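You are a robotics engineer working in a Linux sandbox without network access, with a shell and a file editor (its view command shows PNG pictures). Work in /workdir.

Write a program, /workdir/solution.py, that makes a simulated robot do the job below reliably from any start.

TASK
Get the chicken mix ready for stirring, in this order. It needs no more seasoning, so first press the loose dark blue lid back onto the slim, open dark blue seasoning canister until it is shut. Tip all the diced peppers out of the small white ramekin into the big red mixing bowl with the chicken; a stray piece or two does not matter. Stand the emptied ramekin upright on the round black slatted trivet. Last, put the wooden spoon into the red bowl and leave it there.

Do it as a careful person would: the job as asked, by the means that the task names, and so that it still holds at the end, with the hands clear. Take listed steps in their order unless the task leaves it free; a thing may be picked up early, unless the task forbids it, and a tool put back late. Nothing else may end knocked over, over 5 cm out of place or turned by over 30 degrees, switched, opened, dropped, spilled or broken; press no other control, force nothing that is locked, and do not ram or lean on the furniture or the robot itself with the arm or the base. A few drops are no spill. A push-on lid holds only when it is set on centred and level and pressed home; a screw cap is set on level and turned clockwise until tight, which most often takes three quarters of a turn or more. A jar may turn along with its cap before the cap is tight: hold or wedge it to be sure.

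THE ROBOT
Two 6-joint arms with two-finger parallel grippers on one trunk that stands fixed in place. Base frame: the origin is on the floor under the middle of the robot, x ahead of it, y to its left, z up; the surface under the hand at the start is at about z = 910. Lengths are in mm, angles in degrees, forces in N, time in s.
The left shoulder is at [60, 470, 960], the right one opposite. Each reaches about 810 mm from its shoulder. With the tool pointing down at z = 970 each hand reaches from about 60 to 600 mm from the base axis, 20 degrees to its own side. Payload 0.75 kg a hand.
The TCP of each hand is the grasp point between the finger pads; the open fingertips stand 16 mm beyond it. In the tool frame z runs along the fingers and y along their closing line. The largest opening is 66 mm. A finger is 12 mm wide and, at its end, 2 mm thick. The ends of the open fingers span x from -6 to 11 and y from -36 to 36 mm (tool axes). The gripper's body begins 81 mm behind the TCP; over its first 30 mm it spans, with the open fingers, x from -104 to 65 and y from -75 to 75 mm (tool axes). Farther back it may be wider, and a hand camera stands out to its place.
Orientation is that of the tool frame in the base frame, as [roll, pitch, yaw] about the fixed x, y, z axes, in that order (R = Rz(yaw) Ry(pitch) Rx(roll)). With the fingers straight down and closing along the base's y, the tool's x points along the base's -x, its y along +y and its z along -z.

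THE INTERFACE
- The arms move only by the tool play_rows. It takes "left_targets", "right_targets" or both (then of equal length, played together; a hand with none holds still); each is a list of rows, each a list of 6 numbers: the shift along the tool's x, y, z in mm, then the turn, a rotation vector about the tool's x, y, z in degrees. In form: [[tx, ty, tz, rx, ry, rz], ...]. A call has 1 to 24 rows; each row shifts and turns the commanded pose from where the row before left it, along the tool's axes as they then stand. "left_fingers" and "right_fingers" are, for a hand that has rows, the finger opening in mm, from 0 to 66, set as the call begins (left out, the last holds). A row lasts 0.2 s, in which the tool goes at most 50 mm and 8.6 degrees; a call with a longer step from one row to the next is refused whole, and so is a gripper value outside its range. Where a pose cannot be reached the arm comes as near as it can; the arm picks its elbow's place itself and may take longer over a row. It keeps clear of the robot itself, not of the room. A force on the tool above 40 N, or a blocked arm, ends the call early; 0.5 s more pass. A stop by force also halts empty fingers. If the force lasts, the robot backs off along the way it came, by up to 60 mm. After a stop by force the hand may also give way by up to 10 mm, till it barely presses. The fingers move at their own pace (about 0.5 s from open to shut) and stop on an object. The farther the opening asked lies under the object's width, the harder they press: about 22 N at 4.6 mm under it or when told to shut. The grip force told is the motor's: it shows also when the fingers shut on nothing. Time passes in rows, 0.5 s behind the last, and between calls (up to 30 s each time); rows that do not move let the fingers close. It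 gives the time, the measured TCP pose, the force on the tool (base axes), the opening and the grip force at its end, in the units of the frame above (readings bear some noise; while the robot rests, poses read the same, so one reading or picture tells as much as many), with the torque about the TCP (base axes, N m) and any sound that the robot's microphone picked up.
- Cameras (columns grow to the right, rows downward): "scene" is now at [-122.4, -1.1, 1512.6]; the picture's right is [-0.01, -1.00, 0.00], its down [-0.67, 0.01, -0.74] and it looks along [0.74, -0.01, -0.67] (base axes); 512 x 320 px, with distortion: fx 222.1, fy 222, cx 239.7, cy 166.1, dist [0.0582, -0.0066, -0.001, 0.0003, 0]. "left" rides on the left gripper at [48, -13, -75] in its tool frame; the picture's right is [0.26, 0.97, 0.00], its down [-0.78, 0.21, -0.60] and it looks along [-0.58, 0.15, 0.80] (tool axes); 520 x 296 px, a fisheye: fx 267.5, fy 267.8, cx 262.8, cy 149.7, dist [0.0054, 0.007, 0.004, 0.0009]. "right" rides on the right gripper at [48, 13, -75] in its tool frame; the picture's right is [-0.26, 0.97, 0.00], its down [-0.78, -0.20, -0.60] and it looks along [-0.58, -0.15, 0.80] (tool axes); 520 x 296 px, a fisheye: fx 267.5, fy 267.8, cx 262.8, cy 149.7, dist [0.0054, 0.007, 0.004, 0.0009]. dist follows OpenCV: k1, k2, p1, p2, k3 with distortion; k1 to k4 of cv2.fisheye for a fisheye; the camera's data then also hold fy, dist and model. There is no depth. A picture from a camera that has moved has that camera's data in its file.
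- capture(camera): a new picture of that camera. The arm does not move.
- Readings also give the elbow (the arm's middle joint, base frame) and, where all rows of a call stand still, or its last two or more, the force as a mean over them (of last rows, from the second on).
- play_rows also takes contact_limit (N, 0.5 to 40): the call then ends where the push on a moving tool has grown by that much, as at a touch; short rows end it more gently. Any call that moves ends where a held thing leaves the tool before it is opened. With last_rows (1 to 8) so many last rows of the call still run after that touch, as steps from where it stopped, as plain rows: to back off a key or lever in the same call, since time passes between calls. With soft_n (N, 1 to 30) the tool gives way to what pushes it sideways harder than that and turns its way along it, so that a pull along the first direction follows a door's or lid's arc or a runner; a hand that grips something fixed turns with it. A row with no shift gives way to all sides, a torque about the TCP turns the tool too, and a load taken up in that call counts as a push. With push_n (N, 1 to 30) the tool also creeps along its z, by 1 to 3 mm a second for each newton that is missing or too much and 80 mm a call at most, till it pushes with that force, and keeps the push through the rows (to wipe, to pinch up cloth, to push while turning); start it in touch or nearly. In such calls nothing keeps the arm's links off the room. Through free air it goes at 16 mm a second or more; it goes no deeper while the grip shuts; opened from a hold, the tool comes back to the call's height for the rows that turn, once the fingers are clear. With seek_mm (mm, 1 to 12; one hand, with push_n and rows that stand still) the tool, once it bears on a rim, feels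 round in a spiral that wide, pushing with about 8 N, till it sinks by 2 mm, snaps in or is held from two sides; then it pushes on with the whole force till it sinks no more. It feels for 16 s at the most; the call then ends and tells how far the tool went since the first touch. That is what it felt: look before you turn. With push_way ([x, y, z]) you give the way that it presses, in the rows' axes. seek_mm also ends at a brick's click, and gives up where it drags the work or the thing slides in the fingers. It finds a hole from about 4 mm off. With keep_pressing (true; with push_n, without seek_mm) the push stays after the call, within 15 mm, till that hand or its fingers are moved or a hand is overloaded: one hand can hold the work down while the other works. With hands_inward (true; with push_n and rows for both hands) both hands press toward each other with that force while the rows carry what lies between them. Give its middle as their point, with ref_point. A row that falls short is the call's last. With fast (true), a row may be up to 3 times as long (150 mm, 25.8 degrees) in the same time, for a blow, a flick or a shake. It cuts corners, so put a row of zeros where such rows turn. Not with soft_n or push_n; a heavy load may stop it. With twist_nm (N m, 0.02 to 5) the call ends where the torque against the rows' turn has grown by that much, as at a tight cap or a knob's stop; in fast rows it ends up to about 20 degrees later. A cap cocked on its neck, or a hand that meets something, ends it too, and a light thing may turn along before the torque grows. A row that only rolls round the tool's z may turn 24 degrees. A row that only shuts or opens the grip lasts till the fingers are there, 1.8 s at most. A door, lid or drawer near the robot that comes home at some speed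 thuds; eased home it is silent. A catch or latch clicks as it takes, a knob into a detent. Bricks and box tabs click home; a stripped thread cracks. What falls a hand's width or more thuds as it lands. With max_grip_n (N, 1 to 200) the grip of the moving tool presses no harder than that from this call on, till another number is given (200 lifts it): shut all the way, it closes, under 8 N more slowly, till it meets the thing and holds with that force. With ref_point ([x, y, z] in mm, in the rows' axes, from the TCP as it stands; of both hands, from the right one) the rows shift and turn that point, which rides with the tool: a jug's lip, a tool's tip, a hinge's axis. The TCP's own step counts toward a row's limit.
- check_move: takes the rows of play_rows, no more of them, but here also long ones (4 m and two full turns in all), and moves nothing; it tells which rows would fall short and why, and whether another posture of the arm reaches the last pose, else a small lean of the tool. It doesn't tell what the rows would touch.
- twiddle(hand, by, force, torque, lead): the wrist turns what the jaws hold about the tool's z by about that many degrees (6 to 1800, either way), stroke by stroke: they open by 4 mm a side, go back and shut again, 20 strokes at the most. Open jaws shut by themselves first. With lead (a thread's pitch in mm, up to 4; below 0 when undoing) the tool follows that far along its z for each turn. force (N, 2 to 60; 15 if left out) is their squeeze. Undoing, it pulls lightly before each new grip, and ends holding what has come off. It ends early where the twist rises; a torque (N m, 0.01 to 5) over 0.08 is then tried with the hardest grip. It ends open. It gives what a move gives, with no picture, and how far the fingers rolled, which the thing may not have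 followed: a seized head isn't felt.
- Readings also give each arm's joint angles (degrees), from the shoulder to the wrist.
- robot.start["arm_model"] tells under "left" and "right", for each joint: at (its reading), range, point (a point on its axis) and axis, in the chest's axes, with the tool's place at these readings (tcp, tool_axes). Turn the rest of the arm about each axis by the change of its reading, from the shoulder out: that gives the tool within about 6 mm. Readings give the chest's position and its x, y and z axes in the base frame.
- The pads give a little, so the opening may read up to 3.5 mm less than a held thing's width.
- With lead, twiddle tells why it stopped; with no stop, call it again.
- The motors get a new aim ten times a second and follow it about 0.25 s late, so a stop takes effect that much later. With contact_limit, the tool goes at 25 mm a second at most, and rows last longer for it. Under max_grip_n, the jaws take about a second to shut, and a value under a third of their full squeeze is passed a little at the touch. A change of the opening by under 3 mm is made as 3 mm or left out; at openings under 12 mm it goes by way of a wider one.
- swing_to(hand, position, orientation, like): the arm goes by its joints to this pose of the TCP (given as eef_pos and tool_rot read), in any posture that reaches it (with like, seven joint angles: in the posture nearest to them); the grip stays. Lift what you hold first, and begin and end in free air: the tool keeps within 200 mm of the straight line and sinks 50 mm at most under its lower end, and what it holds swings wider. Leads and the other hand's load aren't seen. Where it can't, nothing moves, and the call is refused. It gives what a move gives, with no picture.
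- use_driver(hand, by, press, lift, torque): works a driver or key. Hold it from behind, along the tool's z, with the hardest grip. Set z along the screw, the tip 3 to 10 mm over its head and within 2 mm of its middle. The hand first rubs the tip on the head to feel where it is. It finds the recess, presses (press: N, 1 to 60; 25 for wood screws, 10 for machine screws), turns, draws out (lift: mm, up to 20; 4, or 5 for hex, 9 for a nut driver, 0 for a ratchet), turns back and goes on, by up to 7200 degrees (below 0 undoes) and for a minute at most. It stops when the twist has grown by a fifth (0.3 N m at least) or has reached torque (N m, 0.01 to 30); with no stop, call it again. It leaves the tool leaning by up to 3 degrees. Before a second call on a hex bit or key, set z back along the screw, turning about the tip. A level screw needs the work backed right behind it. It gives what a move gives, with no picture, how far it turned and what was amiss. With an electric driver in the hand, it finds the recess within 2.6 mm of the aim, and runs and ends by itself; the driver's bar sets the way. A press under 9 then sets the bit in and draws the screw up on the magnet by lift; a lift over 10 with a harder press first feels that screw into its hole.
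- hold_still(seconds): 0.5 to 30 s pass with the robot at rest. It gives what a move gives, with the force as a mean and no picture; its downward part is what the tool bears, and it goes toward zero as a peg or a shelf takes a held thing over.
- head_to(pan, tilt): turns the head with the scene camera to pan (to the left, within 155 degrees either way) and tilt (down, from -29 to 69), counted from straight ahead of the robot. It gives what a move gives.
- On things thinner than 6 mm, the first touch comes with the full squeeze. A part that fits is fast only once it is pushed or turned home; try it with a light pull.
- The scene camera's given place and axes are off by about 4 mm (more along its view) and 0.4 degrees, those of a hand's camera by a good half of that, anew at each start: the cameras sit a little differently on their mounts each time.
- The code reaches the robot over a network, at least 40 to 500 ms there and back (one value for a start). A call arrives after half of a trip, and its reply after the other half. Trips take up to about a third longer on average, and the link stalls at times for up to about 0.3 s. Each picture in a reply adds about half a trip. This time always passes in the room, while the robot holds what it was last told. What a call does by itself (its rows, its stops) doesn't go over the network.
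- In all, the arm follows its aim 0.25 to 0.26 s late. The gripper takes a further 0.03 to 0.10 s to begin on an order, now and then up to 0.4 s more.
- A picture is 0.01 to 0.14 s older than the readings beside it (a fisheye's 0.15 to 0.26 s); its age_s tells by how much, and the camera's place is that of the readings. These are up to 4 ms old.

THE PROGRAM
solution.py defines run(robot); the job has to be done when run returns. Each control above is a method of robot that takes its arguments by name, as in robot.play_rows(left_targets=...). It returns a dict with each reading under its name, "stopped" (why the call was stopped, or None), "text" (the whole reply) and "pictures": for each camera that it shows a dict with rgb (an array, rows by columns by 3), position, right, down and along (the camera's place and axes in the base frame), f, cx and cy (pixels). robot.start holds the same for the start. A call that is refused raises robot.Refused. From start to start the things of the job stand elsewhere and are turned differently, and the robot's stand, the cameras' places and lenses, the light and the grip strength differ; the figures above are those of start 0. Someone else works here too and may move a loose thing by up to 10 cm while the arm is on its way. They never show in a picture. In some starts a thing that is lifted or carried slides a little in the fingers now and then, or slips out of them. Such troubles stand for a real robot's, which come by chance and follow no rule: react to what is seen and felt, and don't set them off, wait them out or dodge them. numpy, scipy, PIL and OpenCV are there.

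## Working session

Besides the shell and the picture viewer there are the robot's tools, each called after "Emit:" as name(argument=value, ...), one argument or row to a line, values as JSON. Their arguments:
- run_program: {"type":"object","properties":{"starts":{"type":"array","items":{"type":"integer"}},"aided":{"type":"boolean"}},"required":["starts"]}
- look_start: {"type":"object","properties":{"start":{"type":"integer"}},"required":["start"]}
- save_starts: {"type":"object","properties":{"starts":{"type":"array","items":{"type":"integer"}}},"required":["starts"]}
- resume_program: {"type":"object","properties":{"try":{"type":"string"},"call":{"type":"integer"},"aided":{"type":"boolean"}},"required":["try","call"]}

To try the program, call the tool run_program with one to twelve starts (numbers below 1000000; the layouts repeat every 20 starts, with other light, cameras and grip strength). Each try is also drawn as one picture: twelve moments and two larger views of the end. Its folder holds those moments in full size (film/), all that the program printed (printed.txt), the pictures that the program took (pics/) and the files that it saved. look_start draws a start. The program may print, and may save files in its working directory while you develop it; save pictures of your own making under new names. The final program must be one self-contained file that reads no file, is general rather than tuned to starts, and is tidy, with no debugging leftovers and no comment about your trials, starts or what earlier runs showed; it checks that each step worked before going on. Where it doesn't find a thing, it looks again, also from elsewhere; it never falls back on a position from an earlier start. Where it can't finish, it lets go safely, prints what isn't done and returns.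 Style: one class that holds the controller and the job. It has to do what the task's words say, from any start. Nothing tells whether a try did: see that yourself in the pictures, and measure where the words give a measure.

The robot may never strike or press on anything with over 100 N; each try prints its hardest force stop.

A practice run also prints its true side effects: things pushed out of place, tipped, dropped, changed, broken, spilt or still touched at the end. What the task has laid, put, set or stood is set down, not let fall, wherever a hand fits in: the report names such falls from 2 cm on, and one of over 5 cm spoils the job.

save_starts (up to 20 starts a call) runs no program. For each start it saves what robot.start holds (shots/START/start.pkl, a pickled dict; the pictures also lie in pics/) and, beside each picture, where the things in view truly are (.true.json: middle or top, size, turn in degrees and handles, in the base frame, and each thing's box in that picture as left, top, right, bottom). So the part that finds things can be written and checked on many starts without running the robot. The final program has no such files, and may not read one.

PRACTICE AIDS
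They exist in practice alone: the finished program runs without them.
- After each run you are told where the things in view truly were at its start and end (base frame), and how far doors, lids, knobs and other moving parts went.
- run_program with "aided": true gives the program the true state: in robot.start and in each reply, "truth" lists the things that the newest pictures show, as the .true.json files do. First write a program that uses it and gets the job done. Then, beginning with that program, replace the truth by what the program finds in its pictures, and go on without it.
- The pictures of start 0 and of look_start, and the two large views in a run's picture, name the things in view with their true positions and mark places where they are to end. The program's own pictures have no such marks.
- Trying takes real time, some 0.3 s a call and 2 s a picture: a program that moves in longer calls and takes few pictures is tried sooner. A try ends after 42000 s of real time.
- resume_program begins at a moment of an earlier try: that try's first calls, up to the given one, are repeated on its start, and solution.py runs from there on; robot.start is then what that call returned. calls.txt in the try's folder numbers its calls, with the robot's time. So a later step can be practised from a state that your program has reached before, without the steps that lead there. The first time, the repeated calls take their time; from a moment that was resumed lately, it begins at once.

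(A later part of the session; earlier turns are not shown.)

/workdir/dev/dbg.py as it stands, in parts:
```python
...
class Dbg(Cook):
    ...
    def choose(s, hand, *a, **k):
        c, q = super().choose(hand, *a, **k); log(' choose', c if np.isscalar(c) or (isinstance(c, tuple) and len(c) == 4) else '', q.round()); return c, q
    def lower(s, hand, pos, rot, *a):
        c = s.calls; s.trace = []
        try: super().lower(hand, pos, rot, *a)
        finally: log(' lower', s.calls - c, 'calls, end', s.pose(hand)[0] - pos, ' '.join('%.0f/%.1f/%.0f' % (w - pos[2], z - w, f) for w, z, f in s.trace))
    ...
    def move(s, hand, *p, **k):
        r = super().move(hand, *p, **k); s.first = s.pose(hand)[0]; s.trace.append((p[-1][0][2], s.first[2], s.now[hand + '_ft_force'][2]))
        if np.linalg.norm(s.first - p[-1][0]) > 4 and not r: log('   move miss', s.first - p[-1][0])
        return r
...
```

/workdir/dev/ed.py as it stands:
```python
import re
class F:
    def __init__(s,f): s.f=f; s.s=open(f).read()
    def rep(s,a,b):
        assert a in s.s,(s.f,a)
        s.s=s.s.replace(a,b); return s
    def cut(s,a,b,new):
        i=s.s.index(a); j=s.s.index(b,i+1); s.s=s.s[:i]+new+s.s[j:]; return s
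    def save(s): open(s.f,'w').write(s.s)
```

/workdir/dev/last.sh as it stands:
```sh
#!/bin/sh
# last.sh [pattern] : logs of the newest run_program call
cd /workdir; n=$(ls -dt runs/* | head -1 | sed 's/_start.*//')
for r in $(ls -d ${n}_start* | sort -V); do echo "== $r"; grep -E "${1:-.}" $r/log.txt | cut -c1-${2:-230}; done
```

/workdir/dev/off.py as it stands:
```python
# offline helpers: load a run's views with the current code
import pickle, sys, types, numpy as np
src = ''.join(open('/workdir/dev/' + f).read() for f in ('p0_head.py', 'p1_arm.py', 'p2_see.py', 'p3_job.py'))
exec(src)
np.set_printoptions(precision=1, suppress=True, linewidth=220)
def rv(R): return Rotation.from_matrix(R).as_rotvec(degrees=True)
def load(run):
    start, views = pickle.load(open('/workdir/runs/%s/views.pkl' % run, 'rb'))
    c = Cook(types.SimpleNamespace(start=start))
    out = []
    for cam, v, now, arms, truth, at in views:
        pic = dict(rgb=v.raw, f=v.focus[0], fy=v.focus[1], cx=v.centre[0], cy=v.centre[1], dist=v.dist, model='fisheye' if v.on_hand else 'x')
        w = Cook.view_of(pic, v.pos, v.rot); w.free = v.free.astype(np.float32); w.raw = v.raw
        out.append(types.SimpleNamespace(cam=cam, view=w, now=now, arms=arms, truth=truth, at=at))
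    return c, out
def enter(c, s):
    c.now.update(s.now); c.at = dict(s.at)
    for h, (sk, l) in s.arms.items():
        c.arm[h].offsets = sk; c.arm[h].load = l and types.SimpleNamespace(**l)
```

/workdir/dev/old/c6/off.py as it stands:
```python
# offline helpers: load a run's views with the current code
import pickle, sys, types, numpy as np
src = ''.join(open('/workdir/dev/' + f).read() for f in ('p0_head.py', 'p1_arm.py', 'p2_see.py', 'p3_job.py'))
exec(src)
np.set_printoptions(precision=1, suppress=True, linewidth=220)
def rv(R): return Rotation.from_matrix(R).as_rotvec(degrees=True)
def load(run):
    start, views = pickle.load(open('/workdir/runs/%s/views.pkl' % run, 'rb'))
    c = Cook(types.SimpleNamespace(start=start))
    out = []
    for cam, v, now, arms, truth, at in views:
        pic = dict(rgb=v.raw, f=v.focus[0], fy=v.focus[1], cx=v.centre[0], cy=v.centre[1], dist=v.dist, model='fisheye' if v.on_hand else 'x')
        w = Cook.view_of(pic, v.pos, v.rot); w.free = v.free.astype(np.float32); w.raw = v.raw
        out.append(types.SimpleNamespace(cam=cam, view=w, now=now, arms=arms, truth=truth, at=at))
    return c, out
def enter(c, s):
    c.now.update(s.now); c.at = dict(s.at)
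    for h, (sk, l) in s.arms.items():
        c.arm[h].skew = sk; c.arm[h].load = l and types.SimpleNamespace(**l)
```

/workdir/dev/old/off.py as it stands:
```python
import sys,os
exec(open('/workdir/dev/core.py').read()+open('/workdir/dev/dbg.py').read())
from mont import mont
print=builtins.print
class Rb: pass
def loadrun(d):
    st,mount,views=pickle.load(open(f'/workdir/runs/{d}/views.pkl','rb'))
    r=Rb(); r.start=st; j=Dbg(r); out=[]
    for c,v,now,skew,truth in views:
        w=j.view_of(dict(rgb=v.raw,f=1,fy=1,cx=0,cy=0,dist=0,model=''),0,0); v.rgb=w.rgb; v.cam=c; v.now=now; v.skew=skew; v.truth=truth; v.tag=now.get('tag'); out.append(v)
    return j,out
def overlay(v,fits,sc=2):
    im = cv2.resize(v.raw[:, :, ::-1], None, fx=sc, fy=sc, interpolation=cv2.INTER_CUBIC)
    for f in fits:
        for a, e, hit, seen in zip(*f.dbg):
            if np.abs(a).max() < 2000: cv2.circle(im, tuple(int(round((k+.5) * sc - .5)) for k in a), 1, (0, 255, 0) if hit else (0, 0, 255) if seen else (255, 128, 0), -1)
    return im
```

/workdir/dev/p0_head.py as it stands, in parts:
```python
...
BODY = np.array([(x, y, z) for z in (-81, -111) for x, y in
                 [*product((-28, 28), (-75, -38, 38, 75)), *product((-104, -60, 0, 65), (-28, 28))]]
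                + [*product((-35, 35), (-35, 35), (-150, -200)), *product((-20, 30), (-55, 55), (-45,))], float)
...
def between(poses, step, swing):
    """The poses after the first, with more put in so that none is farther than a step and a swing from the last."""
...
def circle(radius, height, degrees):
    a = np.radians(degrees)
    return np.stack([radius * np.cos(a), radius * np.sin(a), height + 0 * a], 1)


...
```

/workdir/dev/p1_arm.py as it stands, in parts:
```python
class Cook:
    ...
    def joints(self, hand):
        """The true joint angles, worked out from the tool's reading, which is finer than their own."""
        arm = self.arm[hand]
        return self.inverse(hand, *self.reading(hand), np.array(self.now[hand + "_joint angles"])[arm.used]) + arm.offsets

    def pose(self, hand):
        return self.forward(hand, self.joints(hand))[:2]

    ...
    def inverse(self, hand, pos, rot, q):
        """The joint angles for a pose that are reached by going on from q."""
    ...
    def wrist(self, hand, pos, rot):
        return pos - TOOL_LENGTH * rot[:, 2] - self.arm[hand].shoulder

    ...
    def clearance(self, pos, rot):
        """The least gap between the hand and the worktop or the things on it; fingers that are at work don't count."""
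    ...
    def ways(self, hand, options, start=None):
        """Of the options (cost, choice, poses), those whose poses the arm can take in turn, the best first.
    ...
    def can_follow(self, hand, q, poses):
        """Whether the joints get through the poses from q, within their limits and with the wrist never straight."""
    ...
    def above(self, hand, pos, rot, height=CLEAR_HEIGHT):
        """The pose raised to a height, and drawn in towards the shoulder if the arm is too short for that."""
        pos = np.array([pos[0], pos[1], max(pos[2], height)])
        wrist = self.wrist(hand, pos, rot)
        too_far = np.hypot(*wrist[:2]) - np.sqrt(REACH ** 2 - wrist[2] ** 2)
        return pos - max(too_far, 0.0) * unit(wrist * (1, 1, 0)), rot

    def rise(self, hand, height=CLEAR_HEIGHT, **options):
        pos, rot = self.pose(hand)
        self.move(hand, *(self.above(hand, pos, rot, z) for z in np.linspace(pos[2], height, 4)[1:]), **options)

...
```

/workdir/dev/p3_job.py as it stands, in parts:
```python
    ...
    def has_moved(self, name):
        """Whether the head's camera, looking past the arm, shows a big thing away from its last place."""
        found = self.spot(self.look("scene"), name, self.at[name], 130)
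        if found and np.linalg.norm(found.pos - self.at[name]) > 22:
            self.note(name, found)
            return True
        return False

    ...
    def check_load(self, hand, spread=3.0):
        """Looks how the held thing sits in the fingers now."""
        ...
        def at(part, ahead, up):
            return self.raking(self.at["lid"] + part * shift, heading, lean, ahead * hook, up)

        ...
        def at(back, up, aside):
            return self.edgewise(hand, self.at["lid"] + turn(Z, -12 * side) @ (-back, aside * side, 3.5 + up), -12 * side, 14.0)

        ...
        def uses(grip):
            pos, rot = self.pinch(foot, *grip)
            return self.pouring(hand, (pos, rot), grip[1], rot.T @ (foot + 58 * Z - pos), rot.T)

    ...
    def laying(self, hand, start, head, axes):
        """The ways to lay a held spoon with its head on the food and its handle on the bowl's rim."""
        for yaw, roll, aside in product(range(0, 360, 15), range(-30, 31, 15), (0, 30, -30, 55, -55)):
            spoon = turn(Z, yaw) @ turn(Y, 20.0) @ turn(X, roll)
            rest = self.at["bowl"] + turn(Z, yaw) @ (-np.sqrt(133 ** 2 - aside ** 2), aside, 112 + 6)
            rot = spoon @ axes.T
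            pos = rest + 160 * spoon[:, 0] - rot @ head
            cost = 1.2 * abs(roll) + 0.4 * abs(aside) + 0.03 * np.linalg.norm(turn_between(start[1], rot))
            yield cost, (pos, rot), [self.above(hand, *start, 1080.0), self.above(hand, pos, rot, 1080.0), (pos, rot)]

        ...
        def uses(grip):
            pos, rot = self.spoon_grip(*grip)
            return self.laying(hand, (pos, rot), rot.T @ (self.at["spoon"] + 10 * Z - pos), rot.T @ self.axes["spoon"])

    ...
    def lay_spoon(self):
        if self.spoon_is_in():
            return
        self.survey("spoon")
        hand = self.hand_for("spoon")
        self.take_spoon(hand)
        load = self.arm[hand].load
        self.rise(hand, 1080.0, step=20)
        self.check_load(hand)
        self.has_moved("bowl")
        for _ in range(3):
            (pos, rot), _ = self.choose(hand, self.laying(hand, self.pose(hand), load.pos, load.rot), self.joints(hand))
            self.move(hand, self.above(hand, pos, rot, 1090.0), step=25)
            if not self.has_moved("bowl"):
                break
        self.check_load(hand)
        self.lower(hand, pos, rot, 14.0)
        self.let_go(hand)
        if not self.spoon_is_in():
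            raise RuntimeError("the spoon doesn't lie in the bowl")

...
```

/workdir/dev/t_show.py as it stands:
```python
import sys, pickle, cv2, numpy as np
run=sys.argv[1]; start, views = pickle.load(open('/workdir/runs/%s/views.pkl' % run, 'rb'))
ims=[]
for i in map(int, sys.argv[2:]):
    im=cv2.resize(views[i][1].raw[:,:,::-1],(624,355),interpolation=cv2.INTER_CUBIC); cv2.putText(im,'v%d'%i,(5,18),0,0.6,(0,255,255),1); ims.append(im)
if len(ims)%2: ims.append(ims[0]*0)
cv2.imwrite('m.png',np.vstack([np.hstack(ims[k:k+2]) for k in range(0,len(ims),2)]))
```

```bash
cd /workdir; dev/last.sh 'LID|STOP|PRINT|LETGO (lid|spoon)|Error|peppers' 170
```

```text
== runs/064_start65
LETGO lid [391.0, -231.0, 1023.0] tilt 1 yaw -84.0 -> lid [390.0, -231.0, 1022.0] tilt 9 yaw -84.0
LID down v16 c59 shift [10.1  1.1] err [-0.4 -2.7  0.7] match 0.95 score 1.00 lid-can -10,-1,57 t9 high 6 can 400,-230
LID nudge v17 err [-9.7 -4.6 -2.5] match 1.00
LID down v18 c74 shift None err [-0.  -2.2  1.4] match 1.00 score 0.84 lid-can 0,0,55 t0 high 180 can 399,-230
LID high None
STEP tip the peppers into the bowl c92
 peppers 0.000
 peppers 0.000
LETGO spoon [399.0, 89.0, 1014.0] tilt 22 yaw -91.0 -> spoon [399.0, 80.0, 1011.0] tilt 23 yaw -92.0
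PRINT done
== runs/064_start74
LETGO lid [387.0, -327.0, 1024.0] tilt 1 yaw -85.0 -> lid [386.0, -327.0, 1022.0] tilt 10 yaw -85.0
LID down v17 c62 shift [13.7 -2.9] err [ 1.8 -6.5 -2. ] match 0.90 score 0.91 lid-can -14,3,57 t10 high 348 can 400,-330
LID nudge v18 err [-10.6  -4.2  -2.7] match 0.93
LID down v19 c76 shift [ 5.8 -2.1] err [ 2.2 -6.5 -3. ] match 0.93 score 1.00 lid-can -6,2,57 t8 high 342 can 403,-331
LID nudge v20 err [-10.8  -8.2  -3.2] match 1.00
LID down v21 c88 shift [-4.6 -3.2] err [-0.1 -7.5 -1.5] match 0.92 score 0.83 lid-can 5,4,57 t7 high 219 can 403,-331
LID nudge v22 err [ 6.8 -3.  -3.3] match 1.00
LID down v23 c101 shift None err [ 1.2 -5.6 -0.7] match 1.00 score 0.96 lid-can 0,0,55 t0 high 180 can 403,-331
LID high None
STEP tip the peppers into the bowl c118
 peppers 0.000
 peppers 0.000
LETGO spoon [393.0, -17.0, 1011.0] tilt 25 yaw -90.0 -> spoon [394.0, -18.0, 1011.0] tilt 24 yaw -89.0
PRINT done
== runs/064_start75
LETGO lid [490.0, -180.0, 1023.0] tilt 1 yaw -81.0 -> lid [490.0, -178.0, 1022.0] tilt 9 yaw -82.0
LID down v16 c59 shift [10.1 -2.2] err [ 1.7 -6.8 -3.7] match 0.88 score 1.00 lid-can -10,2,57 t9 high 349 can 500,-180
LID nudge v17 err [-7.8 -2.2 -0.9] match 0.97
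LID down v18 c73 shift None err [ 1.2 -6.8 -2.8] match 0.98 score 0.79 lid-can 0,0,55 t0 high 180 can 498,-181
LID high None
STEP tip the peppers into the bowl c91
 peppers 0.000
 peppers 0.000
PRINT could not put the spoon into the bowl: the right hand has no way to get there
LETGO spoon [644.0, -244.0, 922.0] tilt 10 yaw -89.0 -> spoon [647.0, -244.0, 922.0] tilt 13 yaw -89.0
LETGO spoon [573.0, 70.0, 1007.0] tilt 48 yaw -147.0 -> spoon [570.0, 70.0, 1007.0] tilt 44 yaw -147.0
PRINT done
== runs/064_start76
LETGO lid [436.0, -280.0, 1024.0] tilt 0 yaw -81.0 -> lid [435.0, -280.0, 1022.0] tilt 11 yaw -81.0
LID down v16 c61 shift [14.8 -0.1] err [-6.9 -4.1 -0.9] match 0.66 score 0.78 lid-can -15,0,57 t11 high 0 can 450,-280
LID nudge v17 err [-25.7  -6.   -1.7] match 0.96
LID down v18 c74 shift None err [-6.8 -4.6  0.4] match 1.00 score 0.73 lid-can 1,1,57 t5 high 225 can 452,-280
LID high 215.0
LID nudge v21 err [-3.5 -2.4 -0. ] match 0.79
LID down v22 c96 shift None err [-7.4 -4.5  0.6] match 1.00 score 0.92 lid-can 0,0,55 t0 high 180 can 452,-280
LID high None
STEP tip the peppers into the bowl c112
 peppers 0.000
 peppers 0.000
LETGO spoon [441.0, 41.0, 1013.0] tilt 24 yaw -86.0 -> spoon [443.0, 36.0, 1012.0] tilt 24 yaw -87.0
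PRINT done
== runs/064_start77
LETGO lid [435.0, -328.0, 1024.0] tilt 1 yaw -88.0 -> lid [434.0, -328.0, 1021.0] tilt 11 yaw -88.0
LID down v16 c60 shift [15.7 -2.4] err [ 3.4  2.3 -2.2] match 0.78 score 0.93 lid-can -16,2,56 t11 high 353 can 450,-330
LID nudge v17 err [-16.7  -2.   -2.4] match 0.95
LID down v18 c75 shift [-2.5 -5.3] err [ 2.   0.6 -1.2] match 1.00 score 0.64 lid-can 3,6,57 t8 high 243 can 450,-330
LID nudge v19 err [ 6.2  9.5 -2.8] match 0.83
LID down v20 c90 shift None err [ 2.4  2.6 -1.2] match 0.95 score 0.86 lid-can 0,0,55 t0 high 180 can 450,-331
LID high None
STEP tip the peppers into the bowl c106
 peppers 0.000
 peppers 0.000
LETGO spoon [442.0, -24.0, 1007.0] tilt 24 yaw -90.0 -> spoon [442.0, -26.0, 1008.0] tilt 23 yaw -91.0
PRINT done
== runs/064_start79
LETGO lid [386.0, -180.0, 1025.0] tilt 2 yaw -82.0 -> lid [386.0, -181.0, 1022.0] tilt 10 yaw -81.0
LID down v16 c56 shift [14.6  0.4] err [ 1.4 -2.9 -0.9] match 0.68 score 0.83 lid-can -14,-1,57 t10 high 4 can 400,-180
LID nudge v17 err [-14.7  -3.9  -0.3] match 0.99
LID down v18 c69 shift None err [ 2.  -3.  -0.4] match 1.00 score 0.99 lid-can 0,0,55 t0 high 180 can 402,-180
LID high None
STEP tip the peppers into the bowl c86
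   STOP 103 play_rows stopped in row 6 (left hand): the held thing left the tool; the commanded pose is now the 
PRINT could not tip the peppers into the bowl: stopped in row 6 (left hand): the held thing left the tool; the commanded pose is now the measured one
 peppers 0.000
 peppers 0.000
LETGO spoon [413.0, 139.0, 1014.0] tilt 23 yaw -102.0 -> spoon [412.0, 132.0, 1012.0] tilt 21 yaw -101.0
PRINT done
```

```bash
cd /workdir; sed -n '/STEP put the spoon/,$p' runs/064_start75/log.txt | cut -c1-250
```

```text
STEP put the spoon into the bowl c138
 travel      c141 t=191 pos [ 299.7  469.6 1158.1] lead [-12.7   3.6   6.9] F [ 8.9 -0.6  5.8] w 66.1 g 0.1 q [  0 -19  91   0 109   0]
survey c142 bowl [493.5  53.3] [-6.5  3.3]
SPOON in False 0.00 spoon [637.0, -245.0, 922.0] tilt 0 yaw -89.0
survey c144 spoon [ 640.  -355.1] [ 1.1 -1.6]
 grip choice [ 88 180 -15  24] [ 17.  34.  58.  10.  62. -82.] 2.5s
 travel      c146 t=198 pos [ 599.5 -275.6 1028.6] lead [ 6.5  6.1 15.3] F [-17.7  -3.1  -3.7] w 28.0 g 0.1 q [ 17  26  64  10  64 -82]
 sight v40 spoon [ 642.3 -354.2  905.6] err [ 3.4 -0.7 -4.4] off [ 1.3  0.1  0.  -5.4  0.7 -1.2] score 0.00 match 1.00/1
 sight v41 spoon [ 638.5 -354.8  910.4] err [-0.4 -1.3  0.4] off [ 1.3  0.1  0.  -5.4  0.7 -1.2] score 0.00 match 0.92/1
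   move miss [1.2 0.7 4.9]
 lower 5 calls, end [1.1 0.5 4.9] 9/-2.4/1 5/0.6/1 3/1.8/11 -0/4.9/13 5/0.4/4
 grip 0      c156 t=207 pos [ 635.  -266.5  937.4] lead [ 5.1  1.9 22.7] F [1.4 0.1 1.3] w 9.8 g 28.8 q [ 17  36  65  10  52 -81]
   move miss [ 0.2 -0.3 -4.1]
 load v42 spoon [ 86.    1.7 -16.9] tilt [0.9 7.7] at [ 635.4 -354.5  949.2] w 9.8 g 29.1 match 0.76/10 | true spoon [641.0, -245.0, 939.0] tilt 9 yaw -89.0 
 load v43 spoon [ 86.3   1.4 -16.3] tilt [1.2 8.1] at [ 578.8 -374.2 1071.5] w 9.8 g 29.3 match 0.81/10 | true spoon [584.0, -263.0, 1062.0] tilt 9 yaw -89.0 
 moved bowl False [ 0. -0.  0.] score 0.79
PRINT could not put the spoon into the bowl: the right hand has no way to get there
 grip 28     c167 t=219 pos [ 636.5 -266.3  936.6] lead [3.  0.9 9.7] F [8.9 2.7 8.5] w 27.3 g 0.1 q [ 17  36  65  10  52 -81]
LETGO spoon [644.0, -244.0, 922.0] tilt 10 yaw -89.0 -> spoon [647.0, -244.0, 922.0] tilt 13 yaw -89.0
 travel      c172 t=226 pos [ 301.1 -470.8 1158.7] lead [-3.6 11.6  6.6] F [10.9  0.6  7.9] w 65.8 g 0.2 q [  0 -19  91   0 109   0]
survey c173 bowl [493.4  53.2] [-6.6  3.2]
SPOON in False 0.00 spoon [647.0, -244.0, 922.0] tilt 13 yaw -89.0
survey c175 spoon [ 658.2 -349.3] [9.3 3.1]
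 grip choice [ 88 180 -30  24] [ 12.  39.  53.  28.  62. -92.] 1.5s
 travel      c177 t=231 pos [ 616.2 -271.5 1030.7] lead [ 6.8  3.5 18.1] F [-15.6  -4.4  -2.7] w 27.6 g 0.0 q [ 12  28  63  28  62 -91]
 sight v50 spoon [ 651.2 -349.6  907.7] err [ 2.3  2.9 -2.3] off [ 1.3  0.1  0.  -5.4  0.7 -1.2] score 0.00 match 0.79/2
 sight v51 spoon [ 646.9 -350.1  911.9] err [-2.   2.4  1.9] off [ 1.3  0.1  0.  -5.4  0.7 -1.2] score 0.00 match 0.77/2
   move miss [2.1 0.6 5.3]
 lower 6 calls, end [1.9 0.7 3.3] 9/-2.1/-0 5/1.6/1 4/0.0/7 1/2.5/12 -2/5.3/14 3/0.5/1
 grip 0      c188 t=241 pos [ 643.2 -264.1  936.7] lead [ 8.7 -1.  28.3] F [ 3.2  0.9 -0.6] w 10.1 g 28.6 q [  11   38   65   33   53 -101]
   move miss [-0.4 -0.9 -4.6]
 load v52 spoon [ 74.6   3.3 -39.3] tilt [0.8 7.3] at [ 641.1 -349.7  951.5] w 10.1 g 28.6 match 0.68/10 | true spoon [650.0, -243.0, 941.0] tilt 16 yaw -89.0 
 load v53 spoon [ 74.9   3.1 -39. ] tilt [0.5 7.6] at [ 590.6 -360.8 1074.9] w 10.1 g 29.6 match 0.72/10 | true spoon [598.0, -254.0, 1064.0] tilt 16 yaw -89.0 
 moved bowl False [0.4 0.  0. ] score 0.79
 choose  [ 11.  23.  62.  27.  68. -91.]
 moved bowl False [ 0.5 -0.4  0. ] score 0.66
 load v56 spoon [ 67.1   1.2 -47.6] tilt [  6.1 -29.1] at [ 451.6  -30.5 1054.1] w 10.1 g 28.4 match 0.52/10 | true spoon [535.0, 27.0, 1074.0] tilt 46 yaw -146.0 
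   move miss [-0.1  0.  -4.6]
   move miss [ 0.3 -0.5 -4.9]
   move miss [1.  1.5 4. ]
 lower 7 calls, end [1.5 0.9 2.4] 18/-4.6/-6 14/-4.9/-0 6/0.1/6 3/1.1/8 0/3.3/10 -3/4.0/13 1/1.4/-0
 grip 28     c205 t=259 pos [ 554.6   52.7 1020.1] lead [ 5.5 -5.4 22.2] F [-6.4 -7.9 -2.6] w 28.3 g 0.1 q [ 50  44  50 -24  29  32]
   move miss [ 0.2 -0.3 -4.2]
LETGO spoon [573.0, 70.0, 1007.0] tilt 48 yaw -147.0 -> spoon [570.0, 70.0, 1007.0] tilt 44 yaw -147.0
 travel      c210 t=266 pos [ 301.1 -470.3 1158.8] lead [-2.3 12.2 10.6] F [ 4.2  1.9 -4.3] w 66.1 g 0.2 q [  0 -19  91   0 109   0]
survey c211 bowl [493.4  53.3] [-6.6  3.3]
SPOON in True 0.97 spoon [570.0, 70.0, 1007.0] tilt 43 yaw -147.0
PRINT done
END t=266 calls 212 lid [487.0, -162.0, 1018.0] tilt 0 yaw -96.0 canister [487.0, -162.0, 965.0] tilt 0 yaw -97.0 ramekin [423.0, 461.0, 957.0] tilt 0 yaw -75.0 bowl [500.0, 50.0, 966.0] tilt 0 yaw -90.0 trivet [440.0, 460.0, 919.0] tilt 0 yaw -90.0 
```

View /workdir/runs/064_start75/film.png

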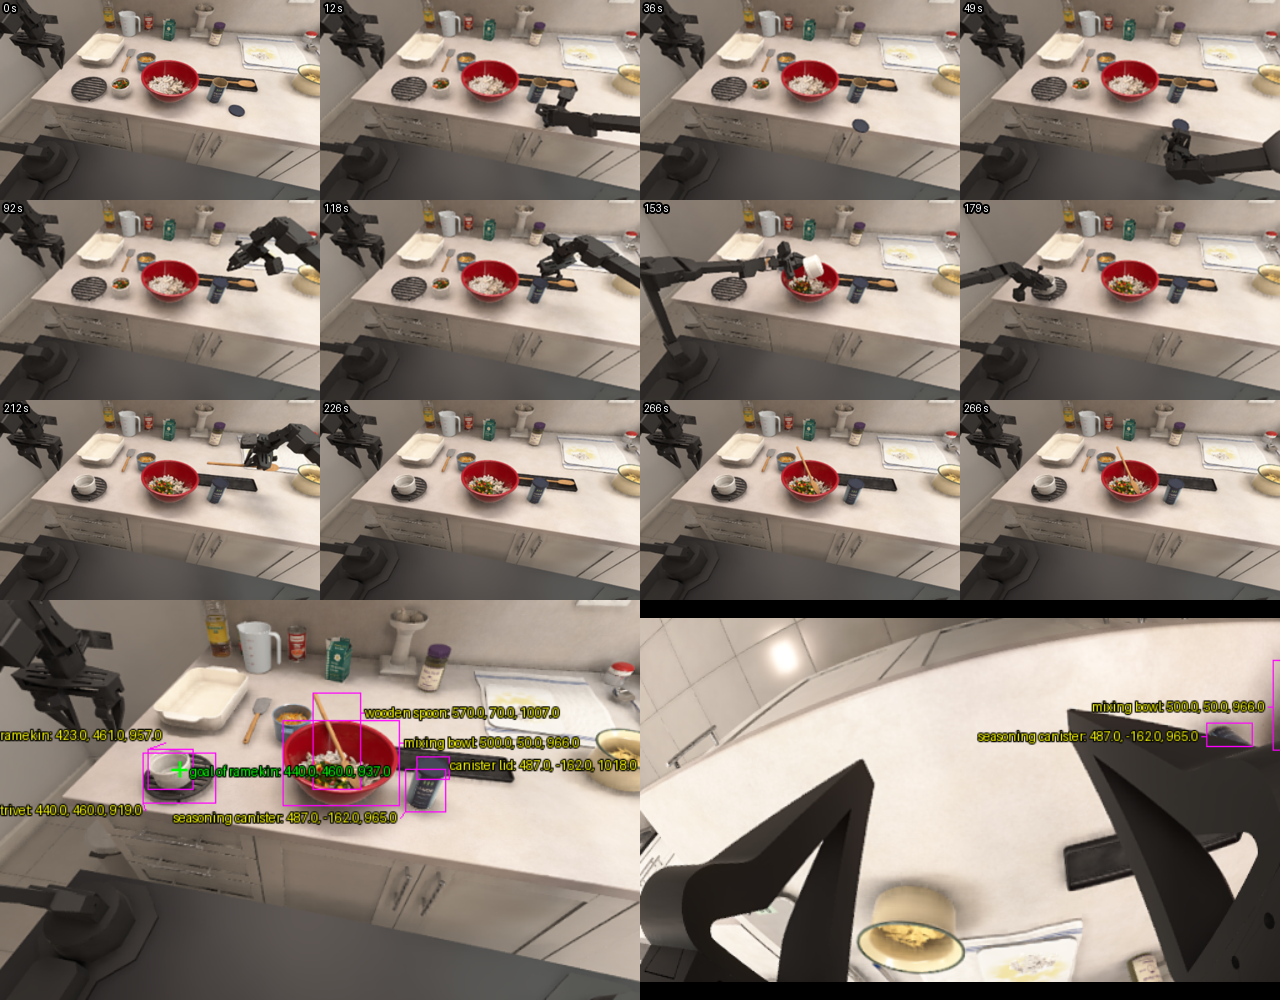

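```bash
cd /workdir/dev; python3 - <<'EOF'
exec(open('off.py').read())
c,V=load('064_start75')
for i,s in enumerate(V):
    if i>=46: print(i,s.cam,s.now['t'],s.truth['seasoning canister']['centre'],s.truth['seasoning canister']['yaw'],s.truth['wooden spoon']['centre'], s.now['right_eef_pos'], s.now['right_elbow'])
EOF
sed -n '186,206p' ../runs/064_start75/calls.txt | cut -c1-200; ls ../runs/064_start75/film; python3 t_show.py 064_start75 54 55 56 57
```

```text
46 right 221.1 [498.0, -181.0, 965.0] -91.0 [647.0, -244.0, 922.0] [639.4, -265.6, 978.2] [272.0, -411.0, 1172.9]
47 scene 225.5 [498.0, -181.0, 965.0] -91.0 [647.0, -244.0, 922.0] [303.3, -458.5, 1160.1] [17.0, -469.0, 1263.0]
48 scene 225.5 [498.0, -181.0, 965.0] -91.0 [647.0, -244.0, 922.0] [303.3, -458.5, 1160.1] [17.0, -469.0, 1263.0]
49 scene 225.5 [498.0, -181.0, 965.0] -91.0 [647.0, -244.0, 922.0] [303.3, -458.5, 1160.1] [17.0, -469.0, 1263.0]
50 right 231.2 [498.0, -181.0, 965.0] -91.0 [647.0, -244.0, 922.0] [620.4, -270.5, 1041.2] [251.0, -434.9, 1195.9]
51 right 233.9 [498.0, -181.0, 965.0] -91.0 [647.0, -244.0, 922.0] [653.9, -265.3, 966.7] [287.8, -429.0, 1158.9]
52 right 242.6 [498.0, -181.0, 965.0] -91.0 [650.0, -243.0, 941.0] [647.1, -266.4, 966.4] [284.0, -430.0, 1164.9]
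53 right 245.3 [498.0, -181.0, 965.0] -91.0 [598.0, -254.0, 1064.0] [593.0, -274.1, 1089.9] [228.0, -439.9, 1214.0]
54 scene 245.3 [498.0, -181.0, 965.0] -91.0 [598.0, -254.0, 1064.0] [593.0, -274.1, 1089.9] [228.0, -439.9, 1214.0]
55 scene 248.9 [487.0, -162.0, 965.0] -97.0 [535.0, 27.0, 1073.0] [520.2, 5.5, 1086.8] [188.1, -325.0, 1197.0]
56 right 248.9 [487.0, -162.0, 965.0] -97.0 [535.0, 27.0, 1074.0] [520.2, 5.5, 1086.8] [188.1, -325.0, 1197.0]
57 right 257.6 [487.0, -162.0, 965.0] -97.0 [573.0, 70.0, 1007.0] [560.7, 47.6, 1019.7] [226.0, -283.2, 1137.0]
58 right 261.1 [487.0, -162.0, 965.0] -97.0 [570.0, 70.0, 1007.0] [559.5, 48.9, 1054.0] [226.1, -283.0, 1136.1]
59 scene 265.6 [487.0, -162.0, 965.0] -97.0 [570.0, 70.0, 1007.0] [303.2, -458.0, 1160.2] [17.0, -469.0, 1262.9]
60 scene 265.6 [487.0, -162.0, 965.0] -97.0 [570.0, 70.0, 1007.0] [303.2, -458.0, 1160.2] [17.0, -469.0, 1262.9]
186 238.9 s play_rows
187 239.7 s play_rows
188 241.2 s play_rows
189 242.6 s play_rows
190 242.7 s capture
191 245.3 s play_rows
192 245.4 s capture
193 245.7 s capture
194 248.9 s play_rows
195 249.0 s capture
196 249.1 s capture
197 251.4 s play_rows
198 252.3 s play_rows
199 253.3 s play_rows
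200 254.3 s play_rows
201 255.5 s play_rows
202 256.8 s play_rows
203 257.6 s play_rows
204 257.7 s capture
205 259.3 s play_rows
206 261.1 s play_rows
00_0s.png
01_12s.png
02_36s.png
03_49s.png
04_92s.png
05_118s.png
06_153s.png
07_179s.png
08_212s.png
09_226s.png
10_266s.png
11_266s.png
```

View /workdir/dev/m.png

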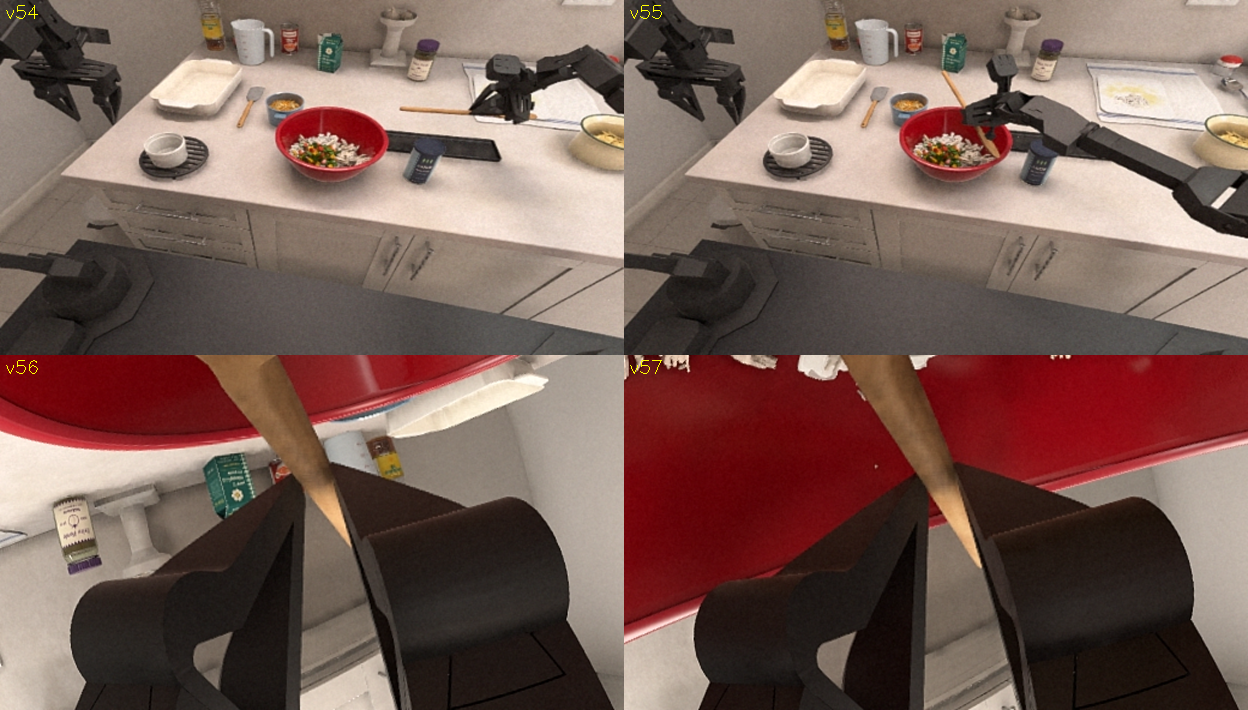

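```bash
cd /workdir/dev; python3 - <<'EOF'
exec(open('off.py').read())
c,V=load('064_start75')
enter(c,V[54]); a=c.pose('right'); enter(c,V[55]); b=c.pose('right'); ld=c.arm['right'].load
print(c.at['canister'], a[1][:,2], b[1][:,2])
c.edge=320
head=np.vstack([circle(1,0,np.arange(0,360,20.))*(41,24.5,1)])
for p,r in [a,*between([a,b],25,6)]:
    h=p+(ld.pos+head@ld.rot.T)@r.T; body=p+BODY@r.T
    can=np.array([498,-181])
    g=lambda P: np.maximum(np.hypot(*(P[:,:2]-can).T)-34.7,P[:,2]-1023.5).min()
    print(p, 'lean %.0f'%np.degrees(np.arccos(-r[2,2])),'clear %.0f'%c.clearance(p,r),'body %.0f low %.0f'%(g(body),body[:,2].min()),'head %.0f low %.0f'%(g(h),h[:,2].min()))
EOF
cat t_plan.py
```

```text
[ 499.2 -187.8  907.2] [ 0.3  0.5 -0.8] [ 0.7  0.5 -0.5]
[ 590.  -276.4 1079.1] lean 38 clear 81 body 78 low 1079 head 131 low 1069
[ 583.8 -252.7 1079.7] lean 40 clear 80 body 79 low 1078 head 105 low 1068
[ 577.7 -228.9 1080.4] lean 42 clear 57 body 55 low 1077 head 78 low 1065
[ 571.5 -205.1 1081. ] lean 44 clear 56 body 53 low 1076 head 51 low 1061
[ 565.4 -181.3 1081.7] lean 46 clear 56 body 53 low 1076 head 39 low 1055
[ 559.2 -157.6 1082.4] lean 48 clear 57 body 53 low 1077 head 33 low 1050
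[ 553.  -133.8 1083. ] lean 50 clear 57 body 54 low 1077 head 23 low 1045
[ 546.9 -110.  1083.7] lean 52 clear 56 body 55 low 1078 head 17 low 1040
[ 540.7  -86.3 1084.3] lean 53 clear 57 body 54 low 1077 head 13 low 1036
[ 534.5  -62.5 1085. ] lean 55 clear 54 body 53 low 1076 head 9 low 1033
[ 528.4  -38.7 1085.6] lean 56 clear 53 body 54 low 1075 head 38 low 1029
[ 522.2  -15.  1086.3] lean 58 clear 52 body 55 low 1074 head 71 low 1027
[ 516.     8.8 1086.9] lean 59 clear 49 body 76 low 1071 head 105 low 1025
exec(open('off.py').read())
import time
c,V=load('056_start22'); enter(c,V[0])
base=dict(canister=(400,-280),lid=(340,-380),ramekin=(360,190),bowl=(400,-50),trivet=(340,360),spoon=(537,-453))
def walk(hand,q,poses):
    m=180
    for p in between([c.forward(hand,q)[:2],*poses],40,10): q=c.inverse(hand,*p,q); m=min(m,q[2])
    return q,round(m)
for d in ((0,0),(0,100),(0,50),(0,-50),(100,100),(50,0),(50,-50)):
    c.at={k:np.array([v[0]+d[0],v[1]+d[1],910.]) for k,v in base.items()}; c.axes["spoon"]=turn(Z,-89); c.edge=220+d[0]
    t=time.time(); hand='left'; foot=c.at['ramekin']; options=[]; c.arm[hand].load=None
    for offset, side in product(range(-100, 101, 10), (1, -1)):
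        heading = c.bearing(hand, foot) + offset
        options.append((0.1 * abs(offset), (heading, side), [c.pinch(foot-55*flat(heading), heading, side, 70), c.pinch(foot, heading, side)]))
    def uses(g):
        pos, rot = c.pinch(foot, *g); return c.pouring(hand, (pos, rot), g[1], rot.T @ (foot + 58 * Z - pos), rot.T)
    try:
        g,q=c.choose_grip(hand,options,uses); pos,rot=c.pinch(foot,*g); q=c.inverse(hand,pos,rot,q)
        cost,poses,_=next(c.ways(hand,uses(g),q)); rim=rot.T @ (foot + 58 * Z - pos)
        q2,m=walk(hand,q,[c.above(hand,pos,rot,1100),*poses])
        print(d,'pour off',round(g[0]-c.bearing(hand,foot)),g[1],q.round(),'cost %.0f'%cost,'min q3',m,'short %.0f'%np.hypot(*(poses[3][0]+poses[3][1]@rim-c.at['bowl'])[:2]),q2.round(),'%.1fs'%(time.time()-t))
    except RuntimeError as e: print(d,e)
    t=time.time(); hand='right'
    options = [(0.2 * (grip[0] - 88) + 0.2 * abs(grip[2]) + 0.8 * abs(grip[3]), grip, [c.spoon_grip(*grip, up) for up in (60, 0)])
                   for grip in product((88, 125), (0, 180), range(-30, 46, 15), range(-24, 25, 8))]
    def uses(g):
        pos, rot = c.spoon_grip(*g); return c.laying(hand, (pos, rot), rot.T @ (c.at["spoon"] + 10 * Z - pos), rot.T @ c.axes["spoon"])
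    try:
        g,q=c.choose_grip(hand,options,uses); pos,rot=c.spoon_grip(*g); q,m0=walk(hand,q,[(pos,rot)])
        cost,w,_=next(c.ways(hand,uses(g),q)); sp=w[1]@rot.T@c.axes['spoon']; q2,m=walk(hand,q,[c.above(hand,pos,rot,1080),c.above(hand,*w,1090),w])
        print('    spoon',g,q.round(),'q3',m0,m,'cost %.0f'%cost,'lay',(w[0]-c.at['bowl']).round(),'yaw %.0f roll %.0f'%(heading_of(sp[:,0]),np.degrees(np.arcsin(sp[2,1]/.94))),q2.round(),'drawn',(c.above(hand,*w,1090)[0]-w[0]).round(),'%.1fs'%(time.time()-t))
    except RuntimeError as e: print('    ',e)
```

```bash
cd /workdir/dev; python3 - <<'EOF'
from ed import *
F('p3_job.py').rep('''        """The ways to lay a held spoon with its head on the food and its handle on the bowl's rim."""
        for yaw, roll, aside in product(range(0, 360, 15), range(-30, 31, 15), (0, 30, -30, 55, -55)):''',
'''        """The ways to carry a held spoon over everything and lay it with its head on the food and its handle on the bowl's rim."""
        for yaw, roll, aside in product(range(0, 360, 15), range(-45, 46, 15), (0, 30, -30, 55, -55)):''').rep(
'''            yield cost, (pos, rot), [self.above(hand, *start, 1080.0), self.above(hand, pos, rot, 1080.0), (pos, rot)]''',
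'''            poses = [self.above(hand, *start, pos[2] + 110), self.above(hand, pos, rot, pos[2] + 110), (pos, rot)]
            yield cost, poses, poses''').rep('''            (pos, rot), _ = self.choose(hand, self.laying(hand, self.pose(hand), load.pos, load.rot), self.joints(hand))
            self.move(hand, self.above(hand, pos, rot, 1090.0), step=25)
            if not self.has_moved("bowl"):
                break
        self.check_load(hand)
        self.lower(hand, pos, rot, 14.0)''','''            poses, _ = self.choose(hand, self.laying(hand, self.pose(hand), load.pos, load.rot), self.joints(hand))
            self.move(hand, *poses[:2], step=25)
            if not self.has_moved("bowl"):
                break
        self.check_load(hand)
        self.lower(hand, *poses[2], 14.0)''').rep("        self.rise(hand, 1080.0, step=20)\n        self.check_load(hand)\n        self.has_moved","        self.rise(hand, 1100.0, step=20)\n        self.check_load(hand)\n        self.has_moved").save()
s=open('t_plan.py').read()
s=s.replace("cost,w,_=next(c.ways(hand,uses(g),q)); sp","cost,W,_=next(c.ways(hand,uses(g),q)); w=W[2]; sp").replace("[c.above(hand,pos,rot,1080),c.above(hand,*w,1090),w]","W").replace("(c.above(hand,*w,1090)[0]-w[0])","(W[1][0]-w[0])").replace("(50,-50)):","(50,-50),(100,0),(100,-100),(0,-100),(-50,0),(50,100)):")
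open('t_plan.py','w').write(s)
EOF
python3 t_plan.py
```

```text
(0, 0) pour off -20 1 [  41.  -10.  133. -131.  -20.  -62.] cost 13 min q3 66 short 20 [ 44.  22.  91. -45. -41.  41.] 0.6s
    spoon (88, 0, -15, 0) [ 6. 27. 78. 16. 74. 91.] q3 75 63 cost 8 lay [ 0. 58. 99.] yaw -90 roll -0 [ 47.  29.  65.  26.  62. 129.] drawn [-40. -43. 110.] 0.7s
(0, 100) pour off 0 1 [  44.  -20.  142.  -35.   16. -137.] cost 2 min q3 74 short 0 [  52.    4.  117. -155.   42.  159.] 0.1s
    spoon (88, 180, -30, 0) [ 12.  30.  77.  31.  70. -89.] q3 74 61 cost 27 lay [-14.  62. 101.] yaw -105 roll -0 [ 57.  35.  61.  23.  38. -31.] drawn [-32. -49. 110.] 3.8s
(0, 50) pour off -10 -1 [ 21. -11. 134.  52.  23. 111.] cost 12 min q3 70 short 20 [  53.    9.  111.  155.   40. -158.] 0.2s
    spoon (88, 180, -30, 0) [  6.  28.  80.  32.  72. -95.] q3 76 63 cost 8 lay [ -0.  60. 101.] yaw -90 roll -0 [ 48.  32.  66.  43.  49. -61.] drawn [-31. -34. 110.] 1.0s
(0, -50) pour off -20 1 [  46.   -4.  126. -133.  -21.  -61.] cost 32 min q3 68 short 60 [ 47.  26.  85. -46. -38.  43.] 3.4s
    spoon (88, 0, 0, 0) [ 6. 27. 77.  0. 76. 95.] q3 74 61 cost 13 lay [ 30.  52. 101.] yaw -120 roll -0 [ 47.  28.  61.   5.  71. 166.] drawn [-51. -55. 110.] 0.5s
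(100, 100) pour off -20 1 [  23.   -5.  128. -132.  -20.  -61.] cost 12 min q3 71 short 20 [ 31.  20.  95. -44. -42.  40.] 0.6s
    spoon (88, 180, -30, 24) [  11.   36.   70.   34.   51. -102.] q3 66 44 cost 179 lay [ 61. -42. 101.] yaw -165 roll -30 [ 50.  45.  44. -29.  48.  46.] drawn [-59. -69. 110.] 3.4s
(50, 0) pour off 20 -1 [ 40.  -3. 126. 133. -21.  61.] cost 25 min q3 65 short 40 [ 65.  25.  86.  46. -39. -42.] 3.7s
    spoon (88, 180, -15, 16) [  6.  26.  81.  16.  57. -94.] q3 77 63 cost 8 lay [ -3.  62. 102.] yaw -90 roll 0 [ 48.  30.  65.  14.  49. -47.] drawn [-38. -42. 110.] 1.3s
(50, -50) pour off 20 -1 [ 45.   2. 119. 135. -21.  58.] cost 52 min q3 59 short 60 [ 67.  31.  77.  49. -36. -46.] 2.3s
    spoon (88, 0, 0, 16) [ 6. 26. 81. -2. 58. 96.] q3 77 63 cost 8 lay [ -3.  60. 101.] yaw -90 roll -0 [ 48.  28.  63.   1.  63. 140.] drawn [-46. -50. 110.] 0.4s
(100, 0) pour off 20 -1 [ 36.   4. 118. 136. -22.  57.] cost 41 min q3 62 short 60 [ 61.  29.  80.  48. -37. -45.] 2.7s
    spoon (88, 180, -15, 24) [  6.  32.  74.  17.  51. -96.] q3 70 60 cost 25 lay [-20.  59. 102.] yaw -75 roll 0 [ 44.  33.  60.  22.  49. -69.] drawn [-47. -45. 110.] 1.8s
(100, -100) the left hand has no grip that would serve
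    spoon (88, 0, 0, 24) [ 0. 30. 75.  1. 51. 89.] q3 72 63 cost 16 lay [ -4.  60. 100.] yaw -90 roll -0 [ 42.  24.  71.  -3.  54. 137.] drawn [-33. -29. 110.] 0.5s
(0, -100) pour off -20 1 [  50.    3.  118. -136.  -21.  -58.] cost 82 min q3 51 short 60 [ 50.  34.  71. -51. -34.  49.] 2.3s
    spoon (88, 0, 0, 0) [ 0. 26. 78.  0. 76. 89.] q3 75 63 cost 8 lay [  0.  60. 101.] yaw -90 roll 0 [ 42.  21.  73.  15.  73. 130.] drawn [-31. -29. 110.] 0.5s
(-50, 0) pour off -10 -1 [ 32. -12. 135.  53.  23. 110.] cost 15 min q3 65 short 20 [  60.   12.  107.  154.   39. -157.] 0.5s
    spoon (88, 0, -15, 0) [ 6. 18. 93. 16. 69. 90.] q3 90 63 cost 8 lay [ 0. 58. 99.] yaw -90 roll -0 [ 51.  22.  76.  26.  56. 132.] drawn [-16. -20. 110.] 0.8s
(50, 100) pour off -10 -1 [ 12.  -8. 132.  52.  23. 112.] cost 8 min q3 63 short 0 [  46.   10.  110.  155.   40. -158.] 0.1s
    spoon (88, 180, -30, 8) [ 12.  35.  69.  31.  66. -92.] q3 65 62 cost 67 lay [-56.  48. 101.] yaw -90 roll -0 [ 53.  35.  62.  33.  41. -54.] drawn [-33. -45. 110.] 5.8s
```

```bash
cd /workdir/dev; cat > t_far.py <<'EOF'
exec(open('off.py').read())
c,V=load('064_start75')
for i in (43,53):
    enter(c,V[i+1]); hand='right'; c.edge=320; ld=c.arm[hand].load; start=c.pose(hand); q=c.joints(hand)
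    rows=[]
    for (yaw, roll, aside),(cost,poses,_) in zip(product(range(0, 360, 15), range(-45, 46, 15), (0, 30, -30, 55, -55)), c.laying(hand,start,ld.pos,ld.rot)):
        span=np.linalg.norm(c.wrist(hand,*poses[2]))
        if span<600: rows.append((round(span),yaw,roll,aside,round(cost),round(c.clearance(*poses[2])),c.can_follow(hand,q,poses),c.inverse(hand,*poses[2],q).round()))
    print(i,len(rows))
    for r in sorted(rows,key=lambda r:r[0])[:40:2]: print('  ',*r)
    print([(round(a),(b[2][0]-c.at['bowl']).round()) for a,b,_ in list(c.ways(hand,c.laying(hand,start,ld.pos,ld.rot),q))[:3]])
EOF
python3 t_far.py
```

```text
43 122
   440 315 45 -55 78 -16 False [  47.   25.   98.  126.   35. -201.]
   463 330 45 -55 78 -16 False [  39.   29.   92.  102.   52. -186.]
   468 300 30 -55 60 -10 False [  52.   24.   90.   98.   14. -161.]
   470 285 45 -55 78 -16 True [  63.   30.   90. -136.   26.   78.]
   483 330 45 -30 68 -38 False [  41.   32.   85.  102.   49. -183.]
   492 285 45 -30 68 -38 True [  61.   34.   82. -134.   23.   75.]
   494 315 45 0 56 -38 False [  48.   34.   82.  118.   30. -191.]
   498 315 30 -30 50 -21 True [  46.   30.   81.   82.   34. -151.]
   507 300 15 -55 41 -9 True [  49.   27.   78.   52.   31. -109.]
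   508 285 30 -30 49 -21 False [ 58.  32.  77. -65.   6.  11.]
   512 285 15 -55 41 -9 True [ 55.  28.  76.  18.  19. -67.]
   516 285 45 0 56 -38 False [  59.   38.   75. -131.   19.   71.]
   520 345 45 -30 69 -38 False [  36.   39.   73.   89.   67. -174.]
   521 330 30 -30 50 -21 True [  40.   34.   73.   76.   54. -152.]
   522 300 45 30 68 -48 False [  52.   40.   72.  147.   14. -214.]
   527 315 30 0 38 -22 True [  46.   36.   70.   75.   35. -144.]
   532 300 15 -30 31 -3 True [  49.   33.   68.   47.   33. -103.]
   535 270 15 -55 41 -9 True [ 61.  33.  67. -28.  25. -13.]
   536 285 15 -30 31 -3 True [ 54.  34.  67.  18.  23. -67.]
   540 330 45 30 68 -48 False [  43.   43.   65.   94.   46. -171.]
[(181, array([ 53., -36., 110.])), (198, array([ 42., -49., 110.])), (201, array([ 61., -22., 110.]))]
53 202
   450 300 45 -55 78 -33 False [  49.   30.   95.  138.   39. -211.]
   466 315 45 -55 78 -33 False [  42.   32.   91.  113.   53. -193.]
   473 300 30 -55 60 -25 False [  46.   29.   89.  108.   35. -173.]
   482 285 45 -30 68 -45 False [  55.   35.   86.  173.   28. -237.]
   491 315 45 -30 68 -45 False [  43.   36.   83.  112.   51. -190.]
   495 315 30 -55 60 -25 True [  40.   33.   82.   92.   53. -164.]
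   497 285 15 -55 41 -17 True [  50.   30.   81.   84.   22. -134.]
   503 330 45 -55 78 -33 False [  36.   38.   79.   97.   69. -182.]
   506 270 45 -30 68 -45 False [ 61.  39.  78.  38. -29. -97.]
   506 300 45 0 56 -54 False [  48.   39.   78.  130.   34. -200.]
   512 270 30 -30 49 -32 False [ 58.  36.  76.  41. -12. -91.]
   520 315 45 0 56 -54 False [  43.   42.   73.  108.   49. -184.]
   522 285 30 0 37 -38 False [  51.   38.   72.  115.   16. -172.]
   524 270 45 0 56 -54 False [ 58.  43.  71.  37. -25. -97.]
   527 270 0 -55 23 -7 True [ 52.  33.  70.  48.  22. -82.]
   529 255 30 -55 59 -25 True [ 65.  40.  69. -97.  29.  53.]
   529 285 45 30 68 -60 False [  51.   43.   70.  158.   21. -224.]
   531 195 -45 55 78 -4 True [ 48.  34.  69. -38.  19.  64.]
   531 270 30 0 37 -38 False [ 55.  40.  69.  41.  -8. -93.]
   533 300 45 30 68 -60 False [  47.   44.   68.  122.   32. -192.]
[(135, array([ 60.,  -2., 107.])), (139, array([ 25.,  49., 107.])), (145, array([-25.,  64., 107.]))]
```

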